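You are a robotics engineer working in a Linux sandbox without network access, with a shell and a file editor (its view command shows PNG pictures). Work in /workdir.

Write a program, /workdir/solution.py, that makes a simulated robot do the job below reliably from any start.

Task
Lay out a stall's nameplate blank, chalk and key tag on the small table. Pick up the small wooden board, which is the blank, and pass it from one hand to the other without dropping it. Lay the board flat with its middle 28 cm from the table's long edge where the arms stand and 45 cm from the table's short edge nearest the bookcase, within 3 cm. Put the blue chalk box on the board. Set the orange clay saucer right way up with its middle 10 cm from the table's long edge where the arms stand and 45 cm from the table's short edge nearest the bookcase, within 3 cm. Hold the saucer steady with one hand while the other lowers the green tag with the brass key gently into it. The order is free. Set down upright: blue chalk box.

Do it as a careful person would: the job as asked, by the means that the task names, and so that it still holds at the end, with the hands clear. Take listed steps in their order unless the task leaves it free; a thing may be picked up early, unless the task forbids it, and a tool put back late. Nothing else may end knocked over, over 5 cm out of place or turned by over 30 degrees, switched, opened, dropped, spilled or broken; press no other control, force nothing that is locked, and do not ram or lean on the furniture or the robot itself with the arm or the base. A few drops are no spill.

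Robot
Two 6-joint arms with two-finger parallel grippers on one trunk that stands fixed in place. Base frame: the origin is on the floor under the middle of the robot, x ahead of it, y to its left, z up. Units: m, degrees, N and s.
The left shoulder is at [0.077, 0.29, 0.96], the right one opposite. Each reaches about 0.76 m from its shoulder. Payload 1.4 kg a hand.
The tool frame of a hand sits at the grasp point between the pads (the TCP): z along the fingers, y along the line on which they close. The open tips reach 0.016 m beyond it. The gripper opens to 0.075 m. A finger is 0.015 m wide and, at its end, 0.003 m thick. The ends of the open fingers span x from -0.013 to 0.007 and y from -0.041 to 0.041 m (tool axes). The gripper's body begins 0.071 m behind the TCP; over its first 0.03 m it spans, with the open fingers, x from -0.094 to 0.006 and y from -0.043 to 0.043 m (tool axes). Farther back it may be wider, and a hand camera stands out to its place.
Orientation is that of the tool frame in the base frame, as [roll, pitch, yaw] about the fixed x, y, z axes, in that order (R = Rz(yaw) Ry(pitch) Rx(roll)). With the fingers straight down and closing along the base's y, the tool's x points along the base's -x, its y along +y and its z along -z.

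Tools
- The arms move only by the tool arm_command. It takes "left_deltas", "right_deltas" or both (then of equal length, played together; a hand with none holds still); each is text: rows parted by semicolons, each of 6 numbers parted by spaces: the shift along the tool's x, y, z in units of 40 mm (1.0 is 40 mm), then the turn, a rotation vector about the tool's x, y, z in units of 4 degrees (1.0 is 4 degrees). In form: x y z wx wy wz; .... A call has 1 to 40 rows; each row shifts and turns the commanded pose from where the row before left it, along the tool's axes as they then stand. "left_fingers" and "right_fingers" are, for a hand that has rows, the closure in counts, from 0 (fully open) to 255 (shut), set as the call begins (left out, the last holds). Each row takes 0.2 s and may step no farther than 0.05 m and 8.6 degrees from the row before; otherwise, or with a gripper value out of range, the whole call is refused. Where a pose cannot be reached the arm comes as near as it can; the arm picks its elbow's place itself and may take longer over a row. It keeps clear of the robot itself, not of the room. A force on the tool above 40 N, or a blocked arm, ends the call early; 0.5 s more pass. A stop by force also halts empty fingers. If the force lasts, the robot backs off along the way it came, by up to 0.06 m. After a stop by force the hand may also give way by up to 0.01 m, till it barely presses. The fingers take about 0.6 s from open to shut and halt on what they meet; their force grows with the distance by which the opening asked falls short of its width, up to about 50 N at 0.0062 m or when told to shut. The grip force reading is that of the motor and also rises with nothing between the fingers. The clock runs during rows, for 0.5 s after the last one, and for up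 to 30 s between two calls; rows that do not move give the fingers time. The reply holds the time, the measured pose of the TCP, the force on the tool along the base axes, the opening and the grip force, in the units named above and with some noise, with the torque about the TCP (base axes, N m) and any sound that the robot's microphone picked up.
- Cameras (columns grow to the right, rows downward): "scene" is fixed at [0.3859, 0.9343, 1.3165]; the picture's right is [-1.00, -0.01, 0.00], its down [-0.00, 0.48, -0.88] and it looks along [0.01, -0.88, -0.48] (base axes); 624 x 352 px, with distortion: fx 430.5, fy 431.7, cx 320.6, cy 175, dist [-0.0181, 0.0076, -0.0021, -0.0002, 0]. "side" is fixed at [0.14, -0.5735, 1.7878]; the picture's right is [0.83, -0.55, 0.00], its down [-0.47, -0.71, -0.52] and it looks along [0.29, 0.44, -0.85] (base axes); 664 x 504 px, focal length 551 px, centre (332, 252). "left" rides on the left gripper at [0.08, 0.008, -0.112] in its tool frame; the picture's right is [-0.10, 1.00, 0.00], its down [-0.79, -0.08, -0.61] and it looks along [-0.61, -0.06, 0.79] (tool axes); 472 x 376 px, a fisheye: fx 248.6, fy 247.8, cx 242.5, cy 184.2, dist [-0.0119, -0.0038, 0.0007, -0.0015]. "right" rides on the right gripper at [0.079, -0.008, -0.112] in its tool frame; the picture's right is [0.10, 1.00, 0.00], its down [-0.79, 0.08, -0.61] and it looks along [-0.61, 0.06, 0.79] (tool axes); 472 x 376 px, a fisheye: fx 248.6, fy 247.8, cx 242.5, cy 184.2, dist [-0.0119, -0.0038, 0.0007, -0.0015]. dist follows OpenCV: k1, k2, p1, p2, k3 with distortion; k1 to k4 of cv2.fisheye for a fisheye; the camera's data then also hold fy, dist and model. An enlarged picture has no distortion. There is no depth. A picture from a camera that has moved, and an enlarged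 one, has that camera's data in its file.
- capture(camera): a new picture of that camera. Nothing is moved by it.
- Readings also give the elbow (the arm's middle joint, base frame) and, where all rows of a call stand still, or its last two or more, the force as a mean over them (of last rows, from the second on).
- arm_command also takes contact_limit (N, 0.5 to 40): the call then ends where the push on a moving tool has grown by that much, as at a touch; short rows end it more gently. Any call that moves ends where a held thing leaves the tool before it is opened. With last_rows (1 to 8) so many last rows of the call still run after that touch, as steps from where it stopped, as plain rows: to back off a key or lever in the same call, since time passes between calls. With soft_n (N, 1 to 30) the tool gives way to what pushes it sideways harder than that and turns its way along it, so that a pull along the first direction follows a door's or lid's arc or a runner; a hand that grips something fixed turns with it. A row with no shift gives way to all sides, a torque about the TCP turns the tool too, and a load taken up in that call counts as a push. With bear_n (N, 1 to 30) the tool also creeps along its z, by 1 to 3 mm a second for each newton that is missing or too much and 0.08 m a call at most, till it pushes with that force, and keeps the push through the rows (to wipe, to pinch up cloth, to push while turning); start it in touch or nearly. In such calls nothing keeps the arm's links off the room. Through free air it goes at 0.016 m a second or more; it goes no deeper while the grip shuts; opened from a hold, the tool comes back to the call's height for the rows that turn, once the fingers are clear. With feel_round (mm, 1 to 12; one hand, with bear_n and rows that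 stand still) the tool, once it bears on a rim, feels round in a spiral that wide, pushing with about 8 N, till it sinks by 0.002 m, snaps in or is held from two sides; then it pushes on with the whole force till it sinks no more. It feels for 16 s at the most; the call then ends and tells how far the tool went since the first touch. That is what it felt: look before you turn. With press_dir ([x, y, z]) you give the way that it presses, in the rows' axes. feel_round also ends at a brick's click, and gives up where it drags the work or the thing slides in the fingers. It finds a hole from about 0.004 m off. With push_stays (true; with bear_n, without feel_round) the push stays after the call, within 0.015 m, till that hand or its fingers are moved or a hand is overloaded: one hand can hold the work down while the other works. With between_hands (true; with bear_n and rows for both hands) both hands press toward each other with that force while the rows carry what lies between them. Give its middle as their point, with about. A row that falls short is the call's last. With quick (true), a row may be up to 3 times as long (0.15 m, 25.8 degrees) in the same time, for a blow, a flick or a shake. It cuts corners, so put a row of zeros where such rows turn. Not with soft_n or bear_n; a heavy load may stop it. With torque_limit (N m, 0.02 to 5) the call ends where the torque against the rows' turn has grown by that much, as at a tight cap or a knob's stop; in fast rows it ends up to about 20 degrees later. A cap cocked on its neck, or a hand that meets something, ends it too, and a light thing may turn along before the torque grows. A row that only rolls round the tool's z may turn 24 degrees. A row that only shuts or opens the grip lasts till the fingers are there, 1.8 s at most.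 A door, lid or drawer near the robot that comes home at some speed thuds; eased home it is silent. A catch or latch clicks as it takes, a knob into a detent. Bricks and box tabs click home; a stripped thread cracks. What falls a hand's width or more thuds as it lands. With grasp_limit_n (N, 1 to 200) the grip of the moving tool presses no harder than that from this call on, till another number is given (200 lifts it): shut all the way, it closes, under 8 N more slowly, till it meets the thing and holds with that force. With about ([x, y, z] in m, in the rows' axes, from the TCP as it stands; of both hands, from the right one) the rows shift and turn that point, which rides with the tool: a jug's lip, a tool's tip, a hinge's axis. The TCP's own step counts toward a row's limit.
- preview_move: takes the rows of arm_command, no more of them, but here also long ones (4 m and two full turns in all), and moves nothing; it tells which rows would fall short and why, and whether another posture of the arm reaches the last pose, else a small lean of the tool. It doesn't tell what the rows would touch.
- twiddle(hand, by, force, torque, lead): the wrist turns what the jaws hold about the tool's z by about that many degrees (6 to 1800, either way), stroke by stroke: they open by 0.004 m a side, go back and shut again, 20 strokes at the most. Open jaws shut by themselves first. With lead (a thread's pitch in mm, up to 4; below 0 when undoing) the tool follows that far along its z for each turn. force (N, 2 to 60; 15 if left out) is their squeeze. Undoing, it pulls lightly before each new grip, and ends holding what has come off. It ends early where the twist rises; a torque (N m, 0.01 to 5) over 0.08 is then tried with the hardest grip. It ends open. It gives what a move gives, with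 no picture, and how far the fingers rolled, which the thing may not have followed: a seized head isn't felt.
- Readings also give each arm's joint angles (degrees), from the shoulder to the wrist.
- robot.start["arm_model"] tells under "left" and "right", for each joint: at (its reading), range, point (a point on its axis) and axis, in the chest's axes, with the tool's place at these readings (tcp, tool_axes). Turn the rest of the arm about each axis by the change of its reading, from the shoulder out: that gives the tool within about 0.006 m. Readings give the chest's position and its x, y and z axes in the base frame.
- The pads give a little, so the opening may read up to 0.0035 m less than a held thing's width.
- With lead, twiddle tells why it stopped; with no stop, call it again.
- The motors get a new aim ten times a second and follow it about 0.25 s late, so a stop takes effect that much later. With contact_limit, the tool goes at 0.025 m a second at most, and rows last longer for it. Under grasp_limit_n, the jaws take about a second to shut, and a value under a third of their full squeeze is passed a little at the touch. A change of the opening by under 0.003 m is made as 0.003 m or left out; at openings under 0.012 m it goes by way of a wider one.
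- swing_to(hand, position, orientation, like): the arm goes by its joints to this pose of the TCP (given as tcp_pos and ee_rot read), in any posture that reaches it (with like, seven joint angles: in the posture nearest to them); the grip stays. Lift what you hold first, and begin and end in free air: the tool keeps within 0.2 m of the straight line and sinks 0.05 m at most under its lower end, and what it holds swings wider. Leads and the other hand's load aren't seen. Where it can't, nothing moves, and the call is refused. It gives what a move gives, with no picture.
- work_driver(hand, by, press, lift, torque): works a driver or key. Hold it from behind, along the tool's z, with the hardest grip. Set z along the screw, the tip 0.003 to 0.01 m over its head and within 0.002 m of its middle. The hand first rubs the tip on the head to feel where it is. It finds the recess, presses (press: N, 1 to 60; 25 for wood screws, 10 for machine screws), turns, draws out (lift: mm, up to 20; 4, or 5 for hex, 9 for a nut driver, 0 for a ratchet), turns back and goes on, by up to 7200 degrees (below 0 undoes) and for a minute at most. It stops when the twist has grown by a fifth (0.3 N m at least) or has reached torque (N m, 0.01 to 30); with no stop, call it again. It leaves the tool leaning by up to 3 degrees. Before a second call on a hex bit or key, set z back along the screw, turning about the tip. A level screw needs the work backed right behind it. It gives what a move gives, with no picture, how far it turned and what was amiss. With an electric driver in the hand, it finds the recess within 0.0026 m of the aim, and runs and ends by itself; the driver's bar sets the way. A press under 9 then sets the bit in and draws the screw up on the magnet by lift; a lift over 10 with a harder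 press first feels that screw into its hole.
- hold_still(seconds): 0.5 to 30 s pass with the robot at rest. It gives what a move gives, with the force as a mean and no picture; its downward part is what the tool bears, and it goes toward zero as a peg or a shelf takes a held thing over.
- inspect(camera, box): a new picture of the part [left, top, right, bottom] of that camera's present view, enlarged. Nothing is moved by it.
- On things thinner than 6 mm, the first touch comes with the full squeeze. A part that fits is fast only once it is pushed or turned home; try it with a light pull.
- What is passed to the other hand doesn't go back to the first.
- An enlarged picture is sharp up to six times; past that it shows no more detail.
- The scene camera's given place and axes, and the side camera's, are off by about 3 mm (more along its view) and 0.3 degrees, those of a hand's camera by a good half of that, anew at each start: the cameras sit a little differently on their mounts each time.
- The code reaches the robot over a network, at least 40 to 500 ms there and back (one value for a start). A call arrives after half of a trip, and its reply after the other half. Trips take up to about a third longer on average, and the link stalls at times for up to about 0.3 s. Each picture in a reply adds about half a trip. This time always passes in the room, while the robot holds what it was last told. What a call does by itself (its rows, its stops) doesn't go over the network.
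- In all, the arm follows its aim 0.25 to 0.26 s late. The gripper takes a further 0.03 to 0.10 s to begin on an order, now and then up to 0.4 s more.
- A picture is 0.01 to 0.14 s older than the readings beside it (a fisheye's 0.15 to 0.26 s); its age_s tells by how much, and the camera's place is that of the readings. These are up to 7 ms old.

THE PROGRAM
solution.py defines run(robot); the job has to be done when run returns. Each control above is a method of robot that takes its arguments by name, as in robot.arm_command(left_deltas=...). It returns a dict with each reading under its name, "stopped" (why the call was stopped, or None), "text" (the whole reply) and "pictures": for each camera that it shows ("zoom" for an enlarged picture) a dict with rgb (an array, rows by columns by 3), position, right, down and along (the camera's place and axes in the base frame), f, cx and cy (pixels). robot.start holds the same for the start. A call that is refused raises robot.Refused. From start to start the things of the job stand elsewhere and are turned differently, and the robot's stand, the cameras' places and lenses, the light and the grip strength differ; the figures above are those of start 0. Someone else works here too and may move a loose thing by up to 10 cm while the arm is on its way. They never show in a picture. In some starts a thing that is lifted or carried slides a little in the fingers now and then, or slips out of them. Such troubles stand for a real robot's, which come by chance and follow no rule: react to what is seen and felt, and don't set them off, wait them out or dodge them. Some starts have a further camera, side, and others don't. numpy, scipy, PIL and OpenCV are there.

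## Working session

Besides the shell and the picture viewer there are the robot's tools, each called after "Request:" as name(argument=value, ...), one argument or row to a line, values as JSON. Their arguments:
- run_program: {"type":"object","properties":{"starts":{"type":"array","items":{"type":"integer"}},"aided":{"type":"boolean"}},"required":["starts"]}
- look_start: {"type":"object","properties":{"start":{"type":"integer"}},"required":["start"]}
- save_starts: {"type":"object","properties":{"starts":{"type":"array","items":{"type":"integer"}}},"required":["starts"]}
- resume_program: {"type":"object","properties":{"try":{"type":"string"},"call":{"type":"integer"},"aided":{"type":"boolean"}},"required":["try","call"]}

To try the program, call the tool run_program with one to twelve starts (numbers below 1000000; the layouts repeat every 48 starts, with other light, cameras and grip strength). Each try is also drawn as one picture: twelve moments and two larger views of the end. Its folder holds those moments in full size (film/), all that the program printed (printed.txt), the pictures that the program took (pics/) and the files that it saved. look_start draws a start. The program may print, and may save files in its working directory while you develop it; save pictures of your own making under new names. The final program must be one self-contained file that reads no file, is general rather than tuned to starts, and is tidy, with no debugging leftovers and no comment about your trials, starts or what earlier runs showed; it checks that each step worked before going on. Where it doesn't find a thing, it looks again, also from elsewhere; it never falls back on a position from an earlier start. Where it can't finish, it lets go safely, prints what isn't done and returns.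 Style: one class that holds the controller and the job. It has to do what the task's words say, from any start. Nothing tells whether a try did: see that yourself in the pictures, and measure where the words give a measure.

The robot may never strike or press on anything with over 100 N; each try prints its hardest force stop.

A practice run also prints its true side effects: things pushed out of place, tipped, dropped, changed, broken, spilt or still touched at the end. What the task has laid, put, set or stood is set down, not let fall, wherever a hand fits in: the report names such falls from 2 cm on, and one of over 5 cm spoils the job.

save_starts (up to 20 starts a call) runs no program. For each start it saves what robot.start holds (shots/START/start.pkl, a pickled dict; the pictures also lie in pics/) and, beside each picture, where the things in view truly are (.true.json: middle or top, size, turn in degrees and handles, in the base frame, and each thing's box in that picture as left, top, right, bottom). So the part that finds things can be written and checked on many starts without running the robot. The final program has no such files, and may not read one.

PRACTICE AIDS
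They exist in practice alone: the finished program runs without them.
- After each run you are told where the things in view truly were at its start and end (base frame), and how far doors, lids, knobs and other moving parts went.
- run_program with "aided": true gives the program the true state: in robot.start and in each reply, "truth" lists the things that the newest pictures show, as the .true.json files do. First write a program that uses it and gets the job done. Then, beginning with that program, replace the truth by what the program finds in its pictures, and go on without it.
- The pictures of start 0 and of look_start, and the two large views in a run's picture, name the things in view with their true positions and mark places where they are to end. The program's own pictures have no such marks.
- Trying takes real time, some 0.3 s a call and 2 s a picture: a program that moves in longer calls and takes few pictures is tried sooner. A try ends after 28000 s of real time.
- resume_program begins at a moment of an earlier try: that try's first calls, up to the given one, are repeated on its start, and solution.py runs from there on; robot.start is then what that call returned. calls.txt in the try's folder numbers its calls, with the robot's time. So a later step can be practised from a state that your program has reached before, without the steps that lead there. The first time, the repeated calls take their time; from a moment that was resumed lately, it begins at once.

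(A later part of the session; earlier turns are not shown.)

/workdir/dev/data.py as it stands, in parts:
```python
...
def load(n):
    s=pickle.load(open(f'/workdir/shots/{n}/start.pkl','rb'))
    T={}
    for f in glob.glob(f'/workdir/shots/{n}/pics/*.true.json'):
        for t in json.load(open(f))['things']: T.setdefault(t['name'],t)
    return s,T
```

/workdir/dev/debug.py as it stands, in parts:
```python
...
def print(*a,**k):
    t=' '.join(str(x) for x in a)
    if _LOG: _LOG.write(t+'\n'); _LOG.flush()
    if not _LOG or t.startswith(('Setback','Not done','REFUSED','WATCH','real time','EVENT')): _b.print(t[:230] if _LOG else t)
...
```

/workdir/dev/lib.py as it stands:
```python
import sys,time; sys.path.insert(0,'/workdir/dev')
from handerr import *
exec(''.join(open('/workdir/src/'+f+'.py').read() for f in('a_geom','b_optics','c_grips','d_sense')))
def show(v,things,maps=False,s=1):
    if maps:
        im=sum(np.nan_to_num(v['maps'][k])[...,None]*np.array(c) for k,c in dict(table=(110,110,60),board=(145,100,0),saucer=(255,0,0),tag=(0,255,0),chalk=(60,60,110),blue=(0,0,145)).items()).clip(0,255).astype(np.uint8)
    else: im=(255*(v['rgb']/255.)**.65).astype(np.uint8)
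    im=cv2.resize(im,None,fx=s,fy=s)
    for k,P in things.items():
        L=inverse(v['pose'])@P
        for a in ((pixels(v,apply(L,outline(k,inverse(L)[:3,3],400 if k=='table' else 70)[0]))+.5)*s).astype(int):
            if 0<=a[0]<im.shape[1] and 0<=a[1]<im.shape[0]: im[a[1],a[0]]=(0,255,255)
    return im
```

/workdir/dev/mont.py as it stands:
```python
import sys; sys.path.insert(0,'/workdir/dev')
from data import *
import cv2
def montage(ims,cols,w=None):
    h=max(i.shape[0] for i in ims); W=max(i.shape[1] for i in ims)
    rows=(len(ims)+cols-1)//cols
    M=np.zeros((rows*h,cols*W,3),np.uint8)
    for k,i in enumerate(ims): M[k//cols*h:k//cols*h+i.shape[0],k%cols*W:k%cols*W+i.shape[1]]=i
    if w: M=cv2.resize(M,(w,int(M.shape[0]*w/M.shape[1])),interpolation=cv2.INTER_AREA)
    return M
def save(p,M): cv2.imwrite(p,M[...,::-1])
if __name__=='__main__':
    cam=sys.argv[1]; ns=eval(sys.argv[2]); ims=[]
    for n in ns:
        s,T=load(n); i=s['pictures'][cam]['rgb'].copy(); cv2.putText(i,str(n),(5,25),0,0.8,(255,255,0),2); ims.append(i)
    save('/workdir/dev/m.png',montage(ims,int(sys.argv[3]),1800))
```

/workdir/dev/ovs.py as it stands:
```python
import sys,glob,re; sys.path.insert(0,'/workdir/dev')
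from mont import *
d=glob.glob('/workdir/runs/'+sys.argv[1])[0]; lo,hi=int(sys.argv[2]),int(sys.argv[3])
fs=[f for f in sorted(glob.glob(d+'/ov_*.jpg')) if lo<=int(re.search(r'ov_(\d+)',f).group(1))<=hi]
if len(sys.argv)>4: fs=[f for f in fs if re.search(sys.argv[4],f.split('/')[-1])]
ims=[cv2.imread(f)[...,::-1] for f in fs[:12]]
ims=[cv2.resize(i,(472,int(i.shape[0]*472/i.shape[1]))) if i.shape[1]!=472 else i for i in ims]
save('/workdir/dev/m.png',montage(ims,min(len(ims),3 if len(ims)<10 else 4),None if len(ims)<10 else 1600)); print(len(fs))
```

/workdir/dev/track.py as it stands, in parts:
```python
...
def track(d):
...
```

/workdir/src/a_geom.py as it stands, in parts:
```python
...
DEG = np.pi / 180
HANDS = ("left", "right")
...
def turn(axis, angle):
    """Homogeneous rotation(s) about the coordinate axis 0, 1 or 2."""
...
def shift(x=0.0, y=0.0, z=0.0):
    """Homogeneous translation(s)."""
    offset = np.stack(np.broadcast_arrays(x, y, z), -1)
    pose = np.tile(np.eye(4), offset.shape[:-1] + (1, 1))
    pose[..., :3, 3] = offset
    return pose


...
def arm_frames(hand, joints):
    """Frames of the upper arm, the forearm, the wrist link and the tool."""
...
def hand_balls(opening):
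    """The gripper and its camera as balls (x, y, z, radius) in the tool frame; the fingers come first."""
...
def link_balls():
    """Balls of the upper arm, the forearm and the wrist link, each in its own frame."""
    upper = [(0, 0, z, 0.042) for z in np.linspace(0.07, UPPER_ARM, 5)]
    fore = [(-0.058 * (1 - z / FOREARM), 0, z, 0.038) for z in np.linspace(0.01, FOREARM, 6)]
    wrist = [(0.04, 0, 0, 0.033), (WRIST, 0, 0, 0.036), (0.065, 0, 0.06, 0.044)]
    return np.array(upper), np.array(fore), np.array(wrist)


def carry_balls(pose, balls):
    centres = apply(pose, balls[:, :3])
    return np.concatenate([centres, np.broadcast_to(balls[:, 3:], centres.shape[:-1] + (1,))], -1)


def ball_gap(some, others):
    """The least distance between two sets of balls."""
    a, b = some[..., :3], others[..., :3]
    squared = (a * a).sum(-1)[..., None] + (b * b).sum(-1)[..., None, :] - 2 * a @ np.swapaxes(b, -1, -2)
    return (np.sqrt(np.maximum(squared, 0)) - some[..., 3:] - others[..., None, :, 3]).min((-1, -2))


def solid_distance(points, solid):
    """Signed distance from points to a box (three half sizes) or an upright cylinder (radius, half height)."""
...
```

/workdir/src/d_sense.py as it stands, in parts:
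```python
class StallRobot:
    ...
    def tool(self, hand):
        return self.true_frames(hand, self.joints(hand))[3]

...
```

Request:
run_program(
  starts=[1,8,12,16,17,18,19,20,21,22,23,43],
  aided=true,
)

```text
start 1: the program ran to its end; ended at 238 s after 163 calls; force stops 0; side effects: none; picture: runs/010_start1/film.png
truly, at the start (base frame, m): small wooden board middle [0.586, -0.21, 0.84], turned -180.0 degrees; side table top top [0.57, -0.05, 0.74], turned 90.0 degrees; blue chalk box middle [0.397, -0.332, 0.758], turned -92.0 degrees; clay saucer middle [0.69, 0.144, 0.754], turned -79.0 degrees; green key fob middle [0.468, 0.13, 0.748], turned 162.0 degrees; key ring middle [0.504, 0.118, 0.743], turned to 1.9 degrees (shut -100.0, open 100.0); brass key middle [0.523, 0.127, 0.742], turned to 1.1 degrees (shut -125.0, open 45.0)
truly, at the end (base frame, m): small wooden board middle [0.53, -0.048, 0.745], turned 16.0 degrees; side table top top [0.57, -0.05, 0.74], turned 90.0 degrees; blue chalk box middle [0.53, -0.047, 0.769], turned -164.0 degrees; clay saucer middle [0.363, -0.048, 0.754], turned -170.0 degrees; green key fob middle [0.364, -0.033, 0.753], turned 114.0 degrees; brass key middle [0.362, -0.078, 0.747], turned to -125.0 degrees (shut -125.0, open 45.0); mug middle [0.586, -0.228, 0.787], turned -90.0 degrees; key ring middle [0.38, -0.068, 0.748], turned to 2.0 degrees (shut -100.0, open 100.0)
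truly, parts that move: key ring turns from -100 (shut) to 100 (open) degrees: 1.9 at the start, -100 to 2 on the way, 2 at the end; brass key turns from -125 (shut) to 45 (open) degrees: 1.1 at the start, -125 to 2 on the way, -125 at the end
real time 513 cpu 25

start 8: the program ran to its end; ended at 208 s after 152 calls; force stops 0; side effects: none; picture: runs/010_start8/film.png
truly, at the start (base frame, m): small wooden board middle [0.542, -0.11, 0.84], turned -180.0 degrees; side table top top [0.52, 0.05, 0.74], turned 90.0 degrees; blue chalk box middle [0.314, 0.009, 0.758], turned 151.0 degrees; clay saucer middle [0.621, 0.233, 0.754], turned 80.0 degrees; green key fob middle [0.408, 0.243, 0.748], turned 143.0 degrees; brass key middle [0.459, 0.222, 0.742], turned to 1.1 degrees (shut -125.0, open 45.0); mug middle [0.542, -0.128, 0.787], turned -90.0 degrees
truly, at the end (base frame, m): small wooden board middle [0.502, 0.046, 0.745], turned -179.0 degrees; side table top top [0.52, 0.05, 0.74], turned 90.0 degrees; blue chalk box middle [0.499, 0.046, 0.769], turned -180.0 degrees; clay saucer middle [0.315, 0.046, 0.754], turned 21.0 degrees; green key fob middle [0.319, 0.05, 0.763], turned 106.0 degrees; mug middle [0.542, -0.128, 0.787], turned -90.0 degrees; key ring middle [0.326, 0.024, 0.759], turned to -99.9 degrees (shut -100.0, open 100.0)
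truly, parts that move: brass key turns from -125 (shut) to 45 (open) degrees: 1.1 at the start, -114.7 to 1.6 on the way, -113.8 at the end; key ring turns from -100 (shut) to 100 (open) degrees: 1.9 at the start, -100 to 1.9 on the way, -99.9 at the end
real time 464 cpu 25

start 12: the program ran to its end; ended at 231 s after 158 calls; force stops 0; side effects: none; picture: runs/010_start12/film.png
truly, at the start (base frame, m): small wooden board middle [0.608, -0.16, 0.84], turned -180.0 degrees; side table top top [0.52, 0.0, 0.74], turned 90.0 degrees; blue chalk box middle [0.346, -0.117, 0.758], turned 105.0 degrees; clay saucer middle [0.676, 0.093, 0.754], turned -97.0 degrees; green key fob middle [0.448, 0.266, 0.748], turned -113.0 degrees; key ring middle [0.463, 0.301, 0.743], turned to 1.9 degrees (shut -100.0, open 100.0); brass key middle [0.456, 0.321, 0.742], turned to 1.1 degrees (shut -125.0, open 45.0)
truly, at the end (base frame, m): small wooden board middle [0.485, 0.003, 0.745], turned 77.0 degrees; side table top top [0.52, 0.0, 0.74], turned 90.0 degrees; blue chalk box middle [0.486, 0.002, 0.769], turned 77.0 degrees; clay saucer middle [0.316, -0.001, 0.754], turned 170.0 degrees; green key fob middle [0.323, 0.005, 0.763], turned 57.0 degrees; key ring middle [0.307, -0.017, 0.759], turned to -98.2 degrees (shut -100.0, open 100.0)
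truly, parts that move: key ring turns from -100 (shut) to 100 (open) degrees: 1.9 at the start, -100 to 1.9 on the way, -98.2 at the end; brass key turns from -125 (shut) to 45 (open) degrees: 1.1 at the start, -115.8 to 1.6 on the way, -112.2 at the end
EVENT #144 {'left hand out of reach, approached as far as the arm can': "row 1 (row 1: the arm can't take that pose from this posture; short by 0.0 m and 4.0 degrees)"}
real time 518 cpu 27

start 16: the program ran to its end; ended at 277 s after 171 calls; force stops 0; side effects: none; picture: runs/010_start16/film.png
truly, at the start (base frame, m): small wooden board middle [0.624, -0.16, 0.84], turned -180.0 degrees; side table top top [0.57, 0.0, 0.74], turned 90.0 degrees; blue chalk box middle [0.33, -0.211, 0.758], turned -96.0 degrees; clay saucer middle [0.68, 0.174, 0.754], turned -175.0 degrees; green key fob middle [0.509, 0.254, 0.748], turned -54.0 degrees; brass key middle [0.466, 0.29, 0.742], turned to 1.1 degrees (shut -125.0, open 45.0); key ring middle [0.486, 0.285, 0.743], turned to 1.9 degrees (shut -100.0, open 100.0)
truly, at the end (base frame, m): small wooden board middle [0.537, -0.003, 0.745], turned 76.0 degrees; side table top top [0.57, 0.0, 0.74], turned 90.0 degrees; blue chalk box middle [0.537, -0.005, 0.769], turned -104.0 degrees; clay saucer middle [0.37, 0.002, 0.754], turned 103.0 degrees; green key fob middle [0.379, 0.007, 0.763], turned 46.0 degrees
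truly, parts that move: brass key turns from -125 (shut) to 45 (open) degrees: 1.1 at the start, -116.6 to 1.5 on the way, -109.1 at the end; key ring turns from -100 (shut) to 100 (open) degrees: 1.9 at the start, -100 to 1.9 on the way, -100 at the end
Setback: the saucer is not where it was
real time 579 cpu 32

start 17: the program ran to its end; ended at 260 s after 185 calls; force stops 0; side effects: none; picture: runs/010_start17/film.png
truly, at the start (base frame, m): small wooden board middle [0.598, -0.11, 0.84], turned -180.0 degrees; side table top top [0.52, 0.05, 0.74], turned 90.0 degrees; blue chalk box middle [0.453, -0.162, 0.758], turned 147.0 degrees; clay saucer middle [0.604, 0.32, 0.754], turned 8.0 degrees; green key fob middle [0.361, 0.263, 0.748], turned 28.0 degrees; brass key middle [0.321, 0.226, 0.742], turned to 1.1 degrees (shut -125.0, open 45.0); key ring middle [0.328, 0.245, 0.743], turned to 1.9 degrees (shut -100.0, open 100.0)
truly, at the end (base frame, m): small wooden board middle [0.488, 0.045, 0.745], turned 91.0 degrees; side table top top [0.52, 0.05, 0.74], turned 90.0 degrees; blue chalk box middle [0.488, 0.046, 0.769], turned -104.0 degrees; clay saucer middle [0.312, 0.045, 0.754], turned -85.0 degrees; green key fob middle [0.335, 0.05, 0.765], turned 31.0 degrees; key ring middle [0.307, 0.033, 0.77], turned to -66.7 degrees (shut -100.0, open 100.0); brass key middle [0.291, 0.027, 0.758], turned to -49.4 degrees (shut -125.0, open 45.0)
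truly, parts that move: brass key turns from -125 (shut) to 45 (open) degrees: 1.1 at the start, -49.4 to 2.2 on the way, -49.4 at the end; key ring turns from -100 (shut) to 100 (open) degrees: 1.9 at the start, -92.6 to 1.9 on the way, -66.7 at the end; desk lamp switch slides from 0 (shut) to 2 (open) mm: -0 at the start, -0 to -0 on the way, -0 at the end
EVENT #176 {'left hand out of reach, approached as far as the arm can': "row 12 (row 12: the arm would meet the robot's body; short by 0.01 m and 1.0 degrees)"}
Setback: the left arm was stopped: out of reach
EVENT #177 {'right hand out of reach, approached as far as the arm can': "row 12 (row 12: the arm would meet the robot's body; short by 0.003 m and 0.0 degrees)"}
Setback: the right arm was stopped: out of reach
Not done: the tag is not lowered into the saucer
real time 597 cpu 35

start 18: the program ran to its end; ended at 225 s after 156 calls; force stops 0; side effects: none; picture: runs/010_start18/film.png
truly, at the start (base frame, m): small wooden board middle [0.602, -0.16, 0.84], turned -180.0 degrees; side table top top [0.62, 0.0, 0.74], turned 90.0 degrees; blue chalk box middle [0.369, -0.094, 0.758], turned 20.0 degrees; clay saucer middle [0.659, 0.167, 0.754], turned 81.0 degrees; green key fob middle [0.387, 0.175, 0.748], turned 94.0 degrees; brass key middle [0.404, 0.122, 0.742], turned to 1.1 degrees (shut -125.0, open 45.0)
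truly, at the end (base frame, m): small wooden board middle [0.591, 0.004, 0.745], turned -1.0 degrees; side table top top [0.62, 0.0, 0.74], turned 90.0 degrees; blue chalk box middle [0.592, 0.005, 0.769], turned -17.0 degrees; clay saucer middle [0.418, -0.007, 0.754], turned 46.0 degrees; green key fob middle [0.426, -0.004, 0.763], turned 64.0 degrees
truly, parts that move: brass key turns from -125 (shut) to 45 (open) degrees: 1.1 at the start, -116.9 to 1.4 on the way, -109 at the end; key ring turns from -100 (shut) to 100 (open) degrees: 1.9 at the start, -100 to 1.9 on the way, -99.8 at the end
real time 537 cpu 29

start 19: the program ran to its end; ended at 257 s after 189 calls; force stops 0; side effects: none; picture: runs/010_start19/film.png
truly, at the start (base frame, m): small wooden board middle [0.53, -0.11, 0.84], turned -180.0 degrees; side table top top [0.52, 0.05, 0.74], turned 90.0 degrees; blue chalk box middle [0.451, -0.124, 0.758], turned -95.0 degrees; clay saucer middle [0.515, 0.226, 0.754], turned 0.0 degrees; green key fob middle [0.402, 0.289, 0.748], turned 44.0 degrees; brass key middle [0.373, 0.241, 0.742], turned to 1.1 degrees (shut -125.0, open 45.0); key ring middle [0.375, 0.262, 0.743], turned to 1.9 degrees (shut -100.0, open 100.0); mug middle [0.53, -0.128, 0.787], turned -90.0 degrees
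truly, at the end (base frame, m): small wooden board middle [0.493, 0.052, 0.745], turned -179.0 degrees; side table top top [0.52, 0.05, 0.74], turned 90.0 degrees; blue chalk box middle [0.491, 0.051, 0.769], turned 150.0 degrees; clay saucer middle [0.315, 0.047, 0.754], turned -34.0 degrees; green key fob middle [0.323, 0.053, 0.763], turned 63.0 degrees; brass key middle [0.291, 0.04, 0.753], turned to -109.0 degrees (shut -125.0, open 45.0); key ring middle [0.308, 0.03, 0.758], turned to -98.6 degrees (shut -100.0, open 100.0); mug middle [0.53, -0.128, 0.787], turned -90.0 degrees
truly, parts that move: brass key turns from -125 (shut) to 45 (open) degrees: 1.1 at the start, -117.1 to 1.2 on the way, -109 at the end; key ring turns from -100 (shut) to 100 (open) degrees: 1.9 at the start, -99.8 to 1.9 on the way, -98.6 at the end
EVENT #61 {'right hand out of reach, approached as far as the arm can': "row 4 (row 4: the arm would meet the robot's body; short by 0.005 m and 0.0 degrees)"}
Setback: the right arm was stopped: out of reach
EVENT #70 {'right hand out of reach, approached as far as the arm can': "row 5 (row 5: the arm would meet the robot's body; short by 0.008 m and 1.0 degrees)"}
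Setback: the right arm was stopped: out of reach
real time 564 cpu 24

start 20: the program ran to its end; ended at 284 s after 178 calls; force stops 0; side effects: none; picture: runs/010_start20/film.png
truly, at the start (base frame, m): small wooden board middle [0.552, -0.21, 0.84], turned -180.0 degrees; side table top top [0.57, -0.05, 0.74], turned 90.0 degrees; blue chalk box middle [0.336, -0.295, 0.758], turned 134.0 degrees; clay saucer middle [0.6, 0.141, 0.754], turned -14.0 degrees; green key fob middle [0.444, 0.197, 0.748], turned 60.0 degrees; brass key middle [0.429, 0.144, 0.742], turned to 1.1 degrees (shut -125.0, open 45.0); mug middle [0.552, -0.228, 0.787], turned -90.0 degrees
truly, at the end (base frame, m): small wooden board middle [0.542, -0.049, 0.745], turned 179.0 degrees; side table top top [0.57, -0.05, 0.74], turned 90.0 degrees; blue chalk box middle [0.541, -0.048, 0.769], turned -166.0 degrees; clay saucer middle [0.366, -0.054, 0.754], turned -58.0 degrees; green key fob middle [0.373, -0.053, 0.763], turned 58.0 degrees; mug middle [0.552, -0.228, 0.787], turned -90.0 degrees; key ring middle [0.357, -0.075, 0.758], turned to -98.4 degrees (shut -100.0, open 100.0); brass key middle [0.34, -0.064, 0.753], turned to -109.0 degrees (shut -125.0, open 45.0)
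truly, parts that move: brass key turns from -125 (shut) to 45 (open) degrees: 1.1 at the start, -116.2 to 2.3 on the way, -109 at the end; key ring turns from -100 (shut) to 100 (open) degrees: 1.9 at the start, -100 to 2 on the way, -98.4 at the end
EVENT #10 {'left hand out of reach, approached as far as the arm can': "row 27 (row 27: the arm would meet the robot's body; short by 0.008 m and 0.0 degrees)"}
Setback: the left arm was stopped: out of reach
EVENT #13 {'left hand out of reach, approached as far as the arm can': "row 2 (row 2: the arm would meet the robot's body; short by 0.008 m and 0.0 degrees)"}
Setback: the left arm was stopped: out of reach
real time 595 cpu 30

start 21: the program ran to its end; ended at 244 s after 168 calls; force stops 0; side effects: none; picture: runs/010_start21/film.png
truly, at the start (base frame, m): small wooden board middle [0.641, -0.16, 0.84], turned -180.0 degrees; side table top top [0.57, 0.0, 0.74], turned 90.0 degrees; blue chalk box middle [0.382, -0.163, 0.758], turned -168.0 degrees; clay saucer middle [0.564, 0.243, 0.754], turned -90.0 degrees; green key fob middle [0.439, 0.141, 0.748], turned -34.0 degrees; brass key middle [0.387, 0.16, 0.742], turned to 1.1 degrees (shut -125.0, open 45.0)
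truly, at the end (base frame, m): small wooden board middle [0.539, -0.005, 0.745], turned -120.0 degrees; side table top top [0.57, 0.0, 0.74], turned 90.0 degrees; blue chalk box middle [0.542, -0.001, 0.769], turned -120.0 degrees; clay saucer middle [0.364, -0.007, 0.754], turned -150.0 degrees; green key fob middle [0.382, -0.002, 0.753], turned 31.0 degrees; key ring middle [0.349, -0.022, 0.748], turned to 2.0 degrees (shut -100.0, open 100.0)
truly, parts that move: brass key turns from -125 (shut) to 45 (open) degrees: 1.1 at the start, -125 to 1.1 on the way, -125 at the end; key ring turns from -100 (shut) to 100 (open) degrees: 1.9 at the start, -92.7 to 2 on the way, 2 at the end
real time 567 cpu 28

start 22: the program ran to its end; ended at 469 s after 406 calls; force stops 0; side effects: none; picture: runs/010_start22/film.png
truly, at the start (base frame, m): small wooden board middle [0.413, -0.16, 0.84], turned -180.0 degrees; side table top top [0.52, 0.0, 0.74], turned 90.0 degrees; blue chalk box middle [0.284, -0.198, 0.758], turned -37.0 degrees; clay saucer middle [0.466, 0.145, 0.754], turned -100.0 degrees; green key fob middle [0.286, 0.235, 0.748], turned -93.0 degrees; key ring middle [0.288, 0.273, 0.743], turned to 1.9 degrees (shut -100.0, open 100.0); brass key middle [0.275, 0.289, 0.742], turned to 1.1 degrees (shut -125.0, open 45.0); mug middle [0.413, -0.178, 0.787], turned -90.0 degrees
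truly, at the end (base frame, m): small wooden board middle [0.487, 0.003, 0.745], turned 167.0 degrees; side table top top [0.52, 0.0, 0.74], turned 90.0 degrees; blue chalk box middle [0.284, -0.198, 0.758], turned -37.0 degrees; clay saucer middle [0.485, 0.318, 0.754], turned -41.0 degrees; green key fob middle [0.286, 0.235, 0.748], turned -93.0 degrees; brass key middle [0.275, 0.289, 0.742], turned to 1.1 degrees (shut -125.0, open 45.0); key ring middle [0.288, 0.273, 0.743], turned to 1.9 degrees (shut -100.0, open 100.0); mug middle [0.413, -0.178, 0.787], turned -90.0 degrees
truly, parts that move: key ring turns from -100 (shut) to 100 (open) degrees: 1.9 at the start, 1.9 to 1.9 on the way, 1.9 at the end; brass key turns from -125 (shut) to 45 (open) degrees: 1.1 at the start, 1.1 to 1.1 on the way, 1.1 at the end
EVENT #58 {'right hand out of reach, approached as far as the arm can': "row 2 (row 2: the arm would meet the robot's body; short by 0.004 m and 0.0 degrees)"}
Setback: the right arm was stopped: out of reach
EVENT #67 {'right hand out of reach, approached as far as the arm can': "row 3 (row 3: the arm would meet the robot's body; short by 0.007 m and 0.0 degrees)"}
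Setback: the right arm was stopped: out of reach
EVENT #76 {'right hand out of reach, approached as far as the arm can': "row 3 (row 3: the arm would meet the robot's body; short by 0.003 m and 0.0 degrees)"}
Setback: the right arm was stopped: out of reach
EVENT #85 {'right hand out of reach, approached as far as the arm can': "row 3 (row 3: the arm would meet the robot's body; short by 0.003 m and 0.0 degrees)"}
Setback: the right arm was stopped: out of reach
EVENT #94 {'right hand out of reach, approached as far as the arm can': "row 3 (row 3: the arm would meet the robot's body; short by 0.003 m and 0.0 degrees)"}
Setback: the right arm was stopped: out of reach
EVENT #103 {'right hand out of reach, approached as far as the arm can': "row 4 (row 4: the arm would meet the robot's body; short by 0.009 m and 1.0 degrees)"}
Setback: the right arm was stopped: out of reach
Setback: found no way to move the chalk
Setback: found no way to move the chalk
Setback: found no way to move the chalk
Setback: found no way to move the chalk
Setback: found no way to move the chalk
Setback: found no way to move the chalk
Not done: the chalk box does not stand on the board
Not done: the saucer does not stand in its place
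Not done: the tag is not lowered into the saucer
real time 1197 cpu 45

start 23: the program ran to its end; ended at 253 s after 160 calls; force stops 0; side effects: none; picture: runs/010_start23/film.png
truly, at the start (base frame, m): small wooden board middle [0.592, -0.21, 0.84], turned -180.0 degrees; side table top top [0.52, -0.05, 0.74], turned 90.0 degrees; blue chalk box middle [0.443, -0.313, 0.758], turned 60.0 degrees; clay saucer middle [0.694, -0.015, 0.754], turned 167.0 degrees; green key fob middle [0.366, 0.201, 0.748], turned 178.0 degrees; key ring middle [0.404, 0.2, 0.743], turned to 1.9 degrees (shut -100.0, open 100.0); brass key middle [0.42, 0.213, 0.742], turned to 1.1 degrees (shut -125.0, open 45.0); mug middle [0.592, -0.228, 0.787], turned -90.0 degrees
truly, at the end (base frame, m): small wooden board middle [0.489, -0.052, 0.745], turned 75.0 degrees; side table top top [0.52, -0.05, 0.74], turned 90.0 degrees; blue chalk box middle [0.49, -0.052, 0.769], turned 75.0 degrees; clay saucer middle [0.31, -0.049, 0.754], turned -55.0 degrees; green key fob middle [0.315, -0.044, 0.763], turned 108.0 degrees; brass key middle [0.304, -0.076, 0.753], turned to -112.2 degrees (shut -125.0, open 45.0); key ring middle [0.323, -0.07, 0.759], turned to -100.0 degrees (shut -100.0, open 100.0); mug middle [0.592, -0.228, 0.787], turned -90.0 degrees
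truly, parts that move: key ring turns from -100 (shut) to 100 (open) degrees: 1.9 at the start, -100 to 1.9 on the way, -100 at the end; brass key turns from -125 (shut) to 45 (open) degrees: 1.1 at the start, -116.1 to 1.2 on the way, -112.2 at the end
real time 534 cpu 26

start 43: the program ran to its end; ended at 290 s after 160 calls; force stops 0; side effects: none; picture: runs/010_start43/film.png
truly, at the start (base frame, m): small wooden board middle [0.391, -0.16, 0.84], turned -180.0 degrees; side table top top [0.52, 0.0, 0.74], turned 90.0 degrees; blue chalk box middle [0.282, -0.208, 0.758], turned 171.0 degrees; clay saucer middle [0.457, 0.188, 0.754], turned -175.0 degrees; green key fob middle [0.305, 0.239, 0.748], turned -71.0 degrees; key ring middle [0.292, 0.275, 0.743], turned to 1.9 degrees (shut -100.0, open 100.0); brass key middle [0.274, 0.285, 0.742], turned to 1.1 degrees (shut -125.0, open 45.0); mug middle [0.391, -0.178, 0.787], turned -90.0 degrees
truly, at the end (base frame, m): small wooden board middle [0.496, 0.0, 0.745], turned 90.0 degrees; side table top top [0.52, 0.0, 0.74], turned 90.0 degrees; blue chalk box middle [0.497, -0.004, 0.769], turned 75.0 degrees; clay saucer middle [0.315, -0.007, 0.754], turned 131.0 degrees; green key fob middle [0.325, -0.004, 0.763], turned 48.0 degrees; mug middle [0.391, -0.178, 0.787], turned -90.0 degrees; key ring middle [0.306, -0.023, 0.759], turned to -99.3 degrees (shut -100.0, open 100.0); brass key middle [0.291, -0.009, 0.753], turned to -112.1 degrees (shut -125.0, open 45.0)
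truly, parts that move: key ring turns from -100 (shut) to 100 (open) degrees: 1.9 at the start, -100 to 1.9 on the way, -99.3 at the end; brass key turns from -125 (shut) to 45 (open) degrees: 1.1 at the start, -118.1 to 1.9 on the way, -112.1 at the end
real time 603 cpu 21
```

```bash
cd /workdir/dev; cat track.py; tail -22 ../runs/010_start20/log.txt | cut -c1-230
```

```text
from lib import *
import glob
np.set_printoptions(precision=2)
def track(d):
    S,L=pickle.load(open(d+'/log.pkl','rb')); T={h:tool(S,h) for h in HANDS}; out=[]; prev={h:arm_joints(h,T[h]) for h in HANDS}
    for n,(k,a,o) in enumerate(L):
        if k!='arm_command': continue
        for h in HANDS:
            if h+'_deltas' not in a: continue
            Q=[arm_joints(h,T[h])]
            for row in a[h+'_deltas'].split(';'):
                v=np.array(row.split(),float); T[h]=T[h]@nudged(np.eye(4),np.r_[v[:3]*.04,v[3:]*4*DEG]); Q.append(arm_joints(h,T[h]))
            if o['stopped']: T[h]=tool(o,h)
            q=arm_joints(h,tool(o,h)); out.append(dict(n=n+1,h=h,Q=np.array(Q),q=q,dq=q-prev[h],F=np.array(o[h+'_force']),M=np.array(o[h+'_torque']),w=o[h+'_width'],ff=o[h+'_finger_force'],miss=between(tool(o,h),T[h]))); prev[h]=q
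    return out
if __name__=='__main__':
    for d in glob.glob('/workdir/runs/'+sys.argv[1]):
        for r in track(d)[int(sys.argv[2]):int(sys.argv[3])]:
            Q=r['Q']; print(r['n'],r['h'][0],len(Q)-1,'last',((Q[-1]-Q[max(-4,-len(Q))])/DEG).round(1),'aim-q',(Q[-1]-r['q'])/DEG,'F',r['F'],'ff',r['ff'],'miss',(r['miss'][:3]*1000).round(1))
   plan 0.54 left skip ((),) (7.7s)
[#126 192s] close_on right saucer
   #129 look right saucer True err [ 4.9 -4.1 -0.4  0.2 -1.6  1.8] w 27.8 [363 -58 754] yaw -105 tilt 0 TRUE [0.361, -0.053, 0.754] yaw -53.0 tilt 0 
   #133 look right saucer True err [ 5.2 -3.8 -0.9  0.2 -1.7  1.8] w 27.8 [363 -58 754] yaw -105 tilt 0 TRUE [0.361, -0.053, 0.754] yaw -53.0 tilt 0 
   #135 look right saucer True err [ 5.1 -3.  -1.4  0.2 -1.8  1.8] w 27.8 [362 -57 754] yaw -105 tilt 0 TRUE [0.361, -0.053, 0.754] yaw -53.0 tilt 0 
   #139 shut right 0.0069 16.9 [2.8, -0.2, -0.3] [ 16.  45. 103.  38.  32.  27.]
[#139 221s] close_on left tag
   #142 look left tag True err [ 3.8 -2.5  6.9 -2.1 -1.1  2.9] w 67.8 [448 196 747] yaw -118 tilt 0 TRUE [0.444, 0.197, 0.748] yaw 60.0 tilt 0 
   #144 look left tag True err [ 4.2 -3.3  6.9 -2.1 -1.1  3.1] w 67.8 [448 196 747] yaw -120 tilt 0 TRUE [0.444, 0.197, 0.748] yaw 60.0 tilt 0 
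   #148 settle left over [ 2.   1.   2.2 -0.3 -0.4  0.1] [2.9, 2.5, 6.8]
   #149 look left tag True err [ 3.9 -3.1  7.2 -2.1 -0.9  3.1] w 67.7 [448 197 747] yaw -120 tilt 0 TRUE [0.444, 0.197, 0.748] yaw 60.0 tilt 0 
   #153 shut left 0.0406 19.7 [-1.7, 4.4, 8.7] [ -4.  55.  81.  52. -12. -60.]
   #155 look left tag True err [ 3.1 -3.9  5.7 -1.9 -1.   3. ] w 40.6 [447 191 833] yaw -122 tilt 5 TRUE [0.442, 0.19, 0.834] yaw 57.0 tilt 1 inhand [ 1.5 -0.6  4.   0.4 -3.   1.3]
   #157 look left tag True err [ 1.  -3.3  4.8 -2.1  0.3  2.8] w 40.6 [369 -45 842] yaw -121 tilt 1 TRUE [0.366, -0.046, 0.842] yaw 58.0 tilt 6 inhand [ 1.6 -0.9  3.3  0.3 -1.7  1.1]
   #157 look left saucer True err [ 1.1 -3.4  4.3 -1.9  0.2  2.8] w 40.6 [368 -57 754] yaw -105 tilt 0 TRUE [0.366, -0.053, 0.755] yaw -59.0 tilt 1 
[#164 263s] let_go left
[#167 272s] let_go right
   #173 look left None False err [ 0.1 -5.1 -0.1 -2.4 -2.1  1.7] w 54.7  
   #174 look right None False err [ 2.1 -0.9  2.9 -0.4 -0.   2.5] w 27.8  
   #176 survey 12s table [572 -56 740] yaw -0 tilt 0 e7; board [544 -53 746] yaw -1 tilt 0 e4; mug [ 555 -217  788] yaw 0 tilt 0 e11; saucer [369 -57 754] yaw -105 tilt 0 e5; chalk [543 -52 769] yaw 14 tilt 0 e4; tag [375 -50 752]
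[#176 279s] give_up
real time 595 cpu 30
```

```bash
cd /workdir/dev; cat > low.py <<'E'
from track import *
for d in sys.argv[1:]:
    d='/workdir/runs/'+d; S,L=pickle.load(open(d+'/log.pkl','rb')); R=track(d)
    last=max(i for i,r in enumerate(R) if 0.036<r['w']<0.045 and r['ff']>10)
    tr=[t for k,a,o in L[:R[last]['n']] for t in (o.get('truth') or []) if t['name']=='green key fob'][-1]
    yaw=(tr['yaw']+180)*DEG; A=turn(2,-yaw)[:3,:3]; o0=None; print(d)
    for r in R[last-7:last+1]:
        o=L[r['n']-1][2]; T=tool(o,r['h']); o0=T[:3,3] if o0 is None else o0
        t={t['name']:t for t in o.get('truth') or []}
        print(r['n'],len(r['Q'])-1,'pos',(A@(T[:3,3]-R[last]['miss'][:3]-tool(L[R[last]['n']-1][2],r['h'])[:3,3])*1000).round(),'miss',(A@r['miss'][:3]*1000).round(1),'F',(A@r['F']).round(1),[(k[:5],v.get('tilt'),v.get('angle',v.get('opening'))) for k,v in t.items() if k in('green key fob','key ring')])
E
python3 low.py 010_start20 010_start21 010_start8 009_start2 2>&1 | cut -c1-200
```

```text
/workdir/runs/010_start20
156 15 pos [-23.  49. 142.] miss [ 29.7 -55.4 -50.6] F [-0.3  0.4  1.5] [('green', 6, None), ('key r', None, None)]
158 5 pos [ -3.  52. 112.] miss [ 30.7 -50.8 -45.3] F [-1.1 -3.7  0.9] [('green', 7, None), ('key r', None, None)]
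159 2 pos [ -5.  53. 115.] miss [ 29.5 -49.  -34.3] F [ 0.1  3.1 -2.5] [('green', 7, None), ('key r', None, None)]
160 2 pos [ -5.  55. 121.] miss [ 29.5 -50.1 -35.8] F [ 0.8  4.8 -0.6] [('green', 7, None), ('key r', None, None)]
161 6 pos [ -2.  60. 108.] miss [ 26.8 -58.7 -54.8] F [0.6 0.2 2.8] [('green', 5, None), ('key r', None, None)]
162 10 pos [-13.  55.  76.] miss [ 25.6 -54.8 -51.6] F [ 1.  -2.5  2.4] [('green', 6, None), ('key r', None, None)]
163 7 pos [-17.  56.  72.] miss [ 16.7 -56.1 -63.2] F [ 0.4 -3.4  5.4] [('green', 2, None), ('key r', None, None)]
164 8 pos [-17.  56.  69.] miss [ 17.3 -56.3 -69.1] F [0.3 3.  7. ] [('green', 3, None), ('key r', None, None)]
/workdir/runs/010_start21
147 6 pos [-124.  -91.   -0.] miss [ 1.2 -2.1 -1.2] F [-2.3  2.7  1.6] [('green', 0, None), ('key r', None, None)]
148 10 pos [-122.  -95.   90.] miss [-2.   3.4  9.9] F [-0.2  0.5 -2.3] [('green', 1, None), ('key r', None, None)]
150 20 pos [ 1. -2. 99.] miss [2.2 2.3 6.5] F [-2.5  4.6 -0.2] [('green', 6, None), ('key r', None, None)]
152 5 pos [25.  4. 77.] miss [3.4 2.2 3.6] F [-2.6  4.   0. ] [('green', 5, None), ('key r', None, None)]
153 6 pos [26.  5. 64.] miss [  2.2  -3.  -11.5] F [ 0.2 -1.   2.9] [('green', 5, None), ('key r', None, None)]
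154 9 pos [17.  4. 32.] miss [-3.2 -3.7 -8.1] F [ 2.5 -5.5  3.7] [('green', 5, None), ('key r', None, None)]
155 7 pos [ 9.  4. 28.] miss [-10.9  -0.1 -16. ] F [ 2.6 -4.   5.3] [('green', 4, None), ('key r', None, None)]
156 7 pos [-2.  6. 11.] miss [  2.1  -6.1 -11.1] F [ 2.1 -4.8  4.5] [('green', 8, None), ('key r', None, None)]
/workdir/runs/010_start8
131 6 pos [-155.  131.   -0.] miss [-0.2 -1.1  0.7] F [ 0.6  0.5 -0.6] [('green', 0, None), ('key r', None, None)]
132 12 pos [-155.  131.   95.] miss [1.4 3.3 6.1] F [ 1.1  0.2 -1.5] [('green', 1, None), ('key r', None, None)]
134 16 pos [ -0.  -2. 100.] miss [ 0.1 -1.9 -3.2] F [-0.4  0.9  0.6] [('green', 14, None), ('key r', None, None)]
136 9 pos [25. -2. 73.] miss [ 1.5  0.6 -1.2] F [-3.5 -2.1  0.6] [('green', 2, None), ('key r', None, None)]
137 6 pos [29.  0. 59.] miss [-3.7 -2.5 -6.7] F [-0.7  0.3  1.7] [('green', 1, None), ('key r', None, None)]
138 9 pos [18.  1. 29.] miss [-3.5 -2.7 -4.8] F [ 0.7 -0.8  1.5] [('green', 1, None), ('key r', None, None)]
139 7 pos [15.  2. 23.] miss [-13.6  -3.6 -13.4] F [-0.1 -1.1  5.2] [('green', 7, None), ('key r', None, None)]
140 7 pos [13.  3. 13.] miss [-13.   -2.9 -13. ] F [-1.7 -1.3  5.8] [('green', 25, None), ('key r', None, None)]
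/workdir/runs/009_start2
118 2 pos [ -47. -258.    0.] miss [ 6.8 -9.8 -5.1] F [-1.5  3.2  2.8] [('green', 0, None), ('key r', None, None)]
119 6 pos [ -47. -264.    0.] miss [ 6.2 -4.4 -4.9] F [1.3 0.5 3.6] [('green', 1, None), ('key r', None, None)]
120 10 pos [ -45. -266.   93.] miss [-2.9 -2.1  7.5] F [ 0.4 -0.9 -2.9] [('green', 1, None), ('key r', None, None)]
122 32 pos [ -5.  -3. 100.] miss [ 2.8  1.9 -1.8] F [ 4.5 -3.8  0.1] [('green', 5, None), ('key r', None, None)]
124 8 pos [12.  2. 65.] miss [ 2.2 -1.5 -5.4] F [-3.2  1.1  2.7] [('green', 4, None), ('key r', None, None)]
125 8 pos [-3.  1. 34.] miss [-1.7 -1.5 -2.9] F [ 4.  -1.1  0.5] [('green', 3, None), ('key r', None, None)]
126 2 pos [-1.  2. 35.] miss [ 0.1 -1.2 -1.9] F [ 5.7 -4.2  0.8] [('green', 3, None), ('key r', None, None)]
127 10 pos [-5.  4. 15.] miss [  5.3  -4.1 -14.7] F [ 2.3 -1.1  5.8] [('green', 18, None), ('key r', None, None)]
```

```bash
cd /workdir/dev; cat > guard.py <<'E'
from track import *
import re
b=link_balls()
def parts(h,q,w):
    F=arm_frames(h,q); return [carry_balls(p,x) for p,x in zip(F,b+(hand_balls(w),))]
ALL=[]
for d in sorted(glob.glob('/workdir/runs/0[01]*_start*')):
    try: S,L=pickle.load(open(d+'/log.pkl','rb')); R=track(d)
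    except Exception as e: continue
    bad=False
    for r in R:
        o=L[r['n']-1][2]; ev=[v for k,v in o.items() if 'reach' in k]
        if ev:
            q=r['q']; h=r['h']; P=parts(h,q,r['w']); B=np.concatenate(P); T=arm_frames(h,q)[3]
            print(d[-11:],r['n'],h,ev[0][-75:-25],(q/DEG).round(),'tcp',T[:3,3].round(3),'self %.3f'%ball_gap(B[14:],B[:9]),'cam-fore %.3f'%ball_gap(B[-4:],B[5:11]),'wr-fore %.3f'%ball_gap(B[13:14],B[5:9]),'stand %.3f'%(solid_distance(B[5:,:3],(shift(0.04, 0, 0.847), np.array([0.123, 0.45, 0.03])))-B[5:,3]).min(),'aim',(r['Q'][-1]/DEG).round() if not bad else '')
            bad=True
        ALL.append((r['h'],r['q'],bool(ev)))
        if not bad: ALL+=[(r['h'],q,False) for q in r['Q']]
pickle.dump(ALL,open('/tmp/allq.pkl','wb')); print(len(ALL))
E
python3 guard.py | cut -c1-280
```

```text
/009_start6 120 left (row 6: the arm would meet the other arm; short by [-38.  45.  77.  53. -20.  82.] tcp [0.42 0.   0.83] self 0.107 cam-fore 0.095 wr-fore 0.105 stand 0.186 aim [-39.  46.  77.  50. -19.  80.]
010_start12 144 left arm can't take that pose from this posture; short  [-31.  40. 108.  31. -29. -90.] tcp [0.32 0.01 0.79] self 0.119 cam-fore 0.065 wr-fore 0.105 stand 0.128 aim [-31.  42. 108.  29. -25. -90.]
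010_start17 176 left w 12: the arm would meet the robot's body; short b [ 15. -26. 128.  84.  -0.  29.] tcp [0.15 0.34 0.97] self 0.026 cam-fore 0.080 wr-fore 0.093 stand 0.077 aim [ 15. -29. 131.  85.  -0.  28.]
010_start17 177 right  12: the arm would meet the robot's body; short by [-15. -27. 129.  84.  -0. -28.] tcp [ 0.14 -0.34  0.97] self 0.022 cam-fore 0.080 wr-fore 0.093 stand 0.074 aim 
010_start19 61 right w 4: the arm would meet the robot's body; short by [ 66.  61. 107. -52. -63. -69.] tcp [0.4  0.05 0.8 ] self 0.099 cam-fore 0.035 wr-fore 0.046 stand 0.009 aim [ 66.  62. 105. -55. -65. -68.]
010_start19 70 right w 5: the arm would meet the robot's body; short by [ 66.  60. 106. -54. -65. -68.] tcp [0.4  0.05 0.81] self 0.097 cam-fore 0.034 wr-fore 0.044 stand 0.008 aim 
010_start20 10 left  27: the arm would meet the robot's body; short by [-70.  66.  85. -60.  72. -88.] tcp [ 0.4  -0.21  0.87] self 0.090 cam-fore 0.099 wr-fore 0.037 stand 0.007 aim [-70.  74.  82. -65.  72. -88.]
010_start20 13 left w 2: the arm would meet the robot's body; short by [-70.  66.  85. -60.  72. -88.] tcp [ 0.4  -0.21  0.88] self 0.090 cam-fore 0.099 wr-fore 0.036 stand 0.006 aim 
010_start22 58 right w 2: the arm would meet the robot's body; short by [ 62.  53. 123. -68. -57. -71.] tcp [0.4  0.   0.82] self 0.088 cam-fore 0.041 wr-fore 0.027 stand 0.004 aim [ 63.  58. 119. -71. -58. -70.]
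010_start22 67 right w 3: the arm would meet the robot's body; short by [ 63.  53. 121. -69. -59. -70.] tcp [0.4  0.01 0.83] self 0.087 cam-fore 0.040 wr-fore 0.025 stand 0.004 aim 
010_start22 76 right w 3: the arm would meet the robot's body; short by [ 63.  54. 121. -69. -58. -69.] tcp [0.4  0.01 0.83] self 0.086 cam-fore 0.040 wr-fore 0.024 stand 0.005 aim 
010_start22 85 right w 3: the arm would meet the robot's body; short by [ 62.  54. 121. -70. -58. -70.] tcp [0.41 0.01 0.83] self 0.086 cam-fore 0.040 wr-fore 0.023 stand 0.004 aim 
010_start22 94 right w 3: the arm would meet the robot's body; short by [ 62.  55. 121. -71. -58. -70.] tcp [0.41 0.01 0.83] self 0.085 cam-fore 0.040 wr-fore 0.022 stand 0.005 aim 
010_start22 103 right w 4: the arm would meet the robot's body; short by [ 62.  54. 121. -70. -58. -69.] tcp [0.41 0.01 0.83] self 0.086 cam-fore 0.040 wr-fore 0.024 stand 0.005 aim 
20243
```

```bash
cd /workdir/dev; python3 - <<'E'
from track import *
d='/workdir/runs/010_start12'; S,L=pickle.load(open(d+'/log.pkl','rb'))
for r in track(d):
    if 141<=r['n']<=147: print(r['n'],r['h'],len(r['Q'])-1,(r['Q'][-1]/DEG).round(1),(r['q']/DEG).round(1),r['F'],r['w'],[k for k in L[r['n']-1][1]])
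print(L[143][2]['text'][:200], [ (k,v) for k,v in L[143][2].items() if 'allow' in k])
ALL=pickle.load(open('/tmp/allq.pkl','rb')); b=link_balls()
for h in HANDS:
    Q=np.array([q for g,q,e in ALL if g==h and not e]); F=arm_frames(h,Q); B=np.concatenate([carry_balls(p,x) for p,x in zip(F,b+(hand_balls(.03),))],-2)
    g=(solid_distance(B[:,5:,:3],(shift(0.04, 0, 0.847), np.array([0.123, 0.45, 0.03])))-B[:,5:,3]); print(h,np.sort(g.min(1))[:60:4].round(3),g.argmin(1)[np.argsort(g.min(1))[:60:4]]+5, np.sort(ball_gap(B[:,14:],B[:,:9]))[:40:4].round(3))
E
tail -32 ../runs/010_start17/log.txt | grep -v "look" | cut -c1-330; python3 ovs.py 010_start17 150 166
```

```text
141 left 9 [-32.6  38.6 107.7  32.5 -25.  -92.2] [-32.6  38.  107.5  32.8 -25.7 -92.2] [-0.5 -0.8  0.9] 0.0408 ['left_deltas']
142 left 7 [-30.6  40.9 108.   30.8 -25.  -90. ] [-31.   39.5 107.6  31.7 -28.1 -90. ] [-1.9 -0.9  4.9] 0.0408 ['left_deltas']
143 left 7 [-30.6  42.2 108.2  29.2 -25.  -90. ] [-30.5  40.6 107.7  30.7 -28.8 -89.8] [0.  0.  6.1] 0.0408 ['left_deltas']
144 left 3 [-30.6  42.2 108.2  29.2 -25.  -90. ] [-30.6  40.4 107.7  30.8 -29.4 -89.8] [-1.3 -1.   0.3] 0.0547 ['left_fingers', 'left_deltas']
145 left 3 [-30.6  42.2 108.2  29.2 -25.  -90. ] [-30.6  40.4 107.7  30.8 -29.4 -89.8] [-0.1  0.   0.2] 0.0547 ['left_fingers', 'left_deltas']
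146 left 8 [-27.   34.  105.1  41.3 -24.8 -86. ] [-25.2  35.8 106.2  39.8 -29.1 -83.9] [-0.5 -1.2 -2.3] 0.0547 ['left_deltas']
147 left 20 [ 10.2 -17.3 108.   72.5   5.4  24.4] [ 16.7 -14.  110.2  68.7  -0.1  29.5] [ 2.3 -0.5 -0.4] 0.0547 ['left_deltas']
time: 209.5
left_tcp_pos: [0.3222, 0.0059, 0.7877]
left_ee_rot: [-178.6, -29.4, -121.4]
left_force: [-1.3, -1.0, 0.3]
left_mean force: [-0.53, 0.17, 0.61]
left_torque: [-0.03, 0.04, 0.01]
left_width:  [("left joints allow a turn about the tool's z of", [220.0, -20.0])]
left [0.   0.01 0.01 0.01 0.01 0.01 0.01 0.01 0.01 0.01 0.02 0.02 0.02 0.02 0.02] [41 41 50 50 56 56 50 50 50 56 50  9 50 56 56] [0.03 0.03 0.04 0.04 0.04 0.04 0.04 0.04 0.04 0.04]
right [0.   0.01 0.01 0.01 0.01 0.01 0.01 0.01 0.01 0.01 0.02 0.02 0.02 0.02 0.02] [10 10 10  9 12 10 56 56 56 56 56 56 56 56 56] [0.04 0.05 0.05 0.05 0.05 0.05 0.05 0.05 0.05 0.05]
[#128 169s] close_on left tag
   #138 shut left 0.0409 17.1 [-3.8, 0.0, 2.5] [ -1.  51.  90.  60.  -2. -26.]
[#147 201s] let_go left
[#150 209s] let_go right
   #157 survey 8s table [521  49 740] yaw 0 tilt 0 e2; board [489  47 746] yaw 91 tilt 0 e3; mug [ 599 -106  788] yaw -180 tilt 0 e22; saucer [314  48 754] yaw -120 tilt 0 e3; chalk [489  48 769] yaw 77 tilt 0 e2 handle 1
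   #163 survey 9s table [521  49 740] yaw 0 tilt 0 e2; board [489  47 746] yaw 91 tilt 0 e2; mug [ 599 -106  788] yaw -180 tilt 0 e22; saucer [313  46 754] yaw -120 tilt 0 e2; chalk [489  48 769] yaw 77 tilt 0 e2 handle 1
   #169 survey 9s table [521  49 740] yaw 0 tilt 0 e2; board [488  47 746] yaw 91 tilt 0 e3; mug [ 599 -106  788] yaw -180 tilt 0 e22; saucer [314  48 754] yaw -120 tilt 0 e3; chalk [488  48 769] yaw 76 tilt 0 e2 handle 1
   #175 survey 8s table [521  49 740] yaw 0 tilt 0 e2; board [488  48 746] yaw 91 tilt 0 e3; mug [ 599 -106  788] yaw -180 tilt 0 e22; saucer [314  47 754] yaw -120 tilt 0 e3; chalk [489  49 769] yaw 76 tilt 0 e3 handle 1
EVENT #176 {'left hand out of reach, approached as far as the arm can': "row 12 (row 12: the arm would meet the robot's body; short by 0.01 m and 1.0 degrees)"}
Setback: the left arm was stopped: out of reach
EVENT #177 {'right hand out of reach, approached as far as the arm can': "row 12 (row 12: the arm would meet the robot's body; short by 0.003 m and 0.0 degrees)"}
Setback: the right arm was stopped: out of reach
   #181 survey 8s table [521  49 740] yaw 0 tilt 0 e2; board [488  47 746] yaw 91 tilt 0 e2; mug [ 599 -106  788] yaw -180 tilt 0 e22; saucer [313  48 754] yaw -120 tilt 0 e3; chalk [488  49 769] yaw 76 tilt 0 e3 handle 1
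[#181 252s] give_up
Not done: the tag is not lowered into the saucer
real time 597 cpu 35
10
```

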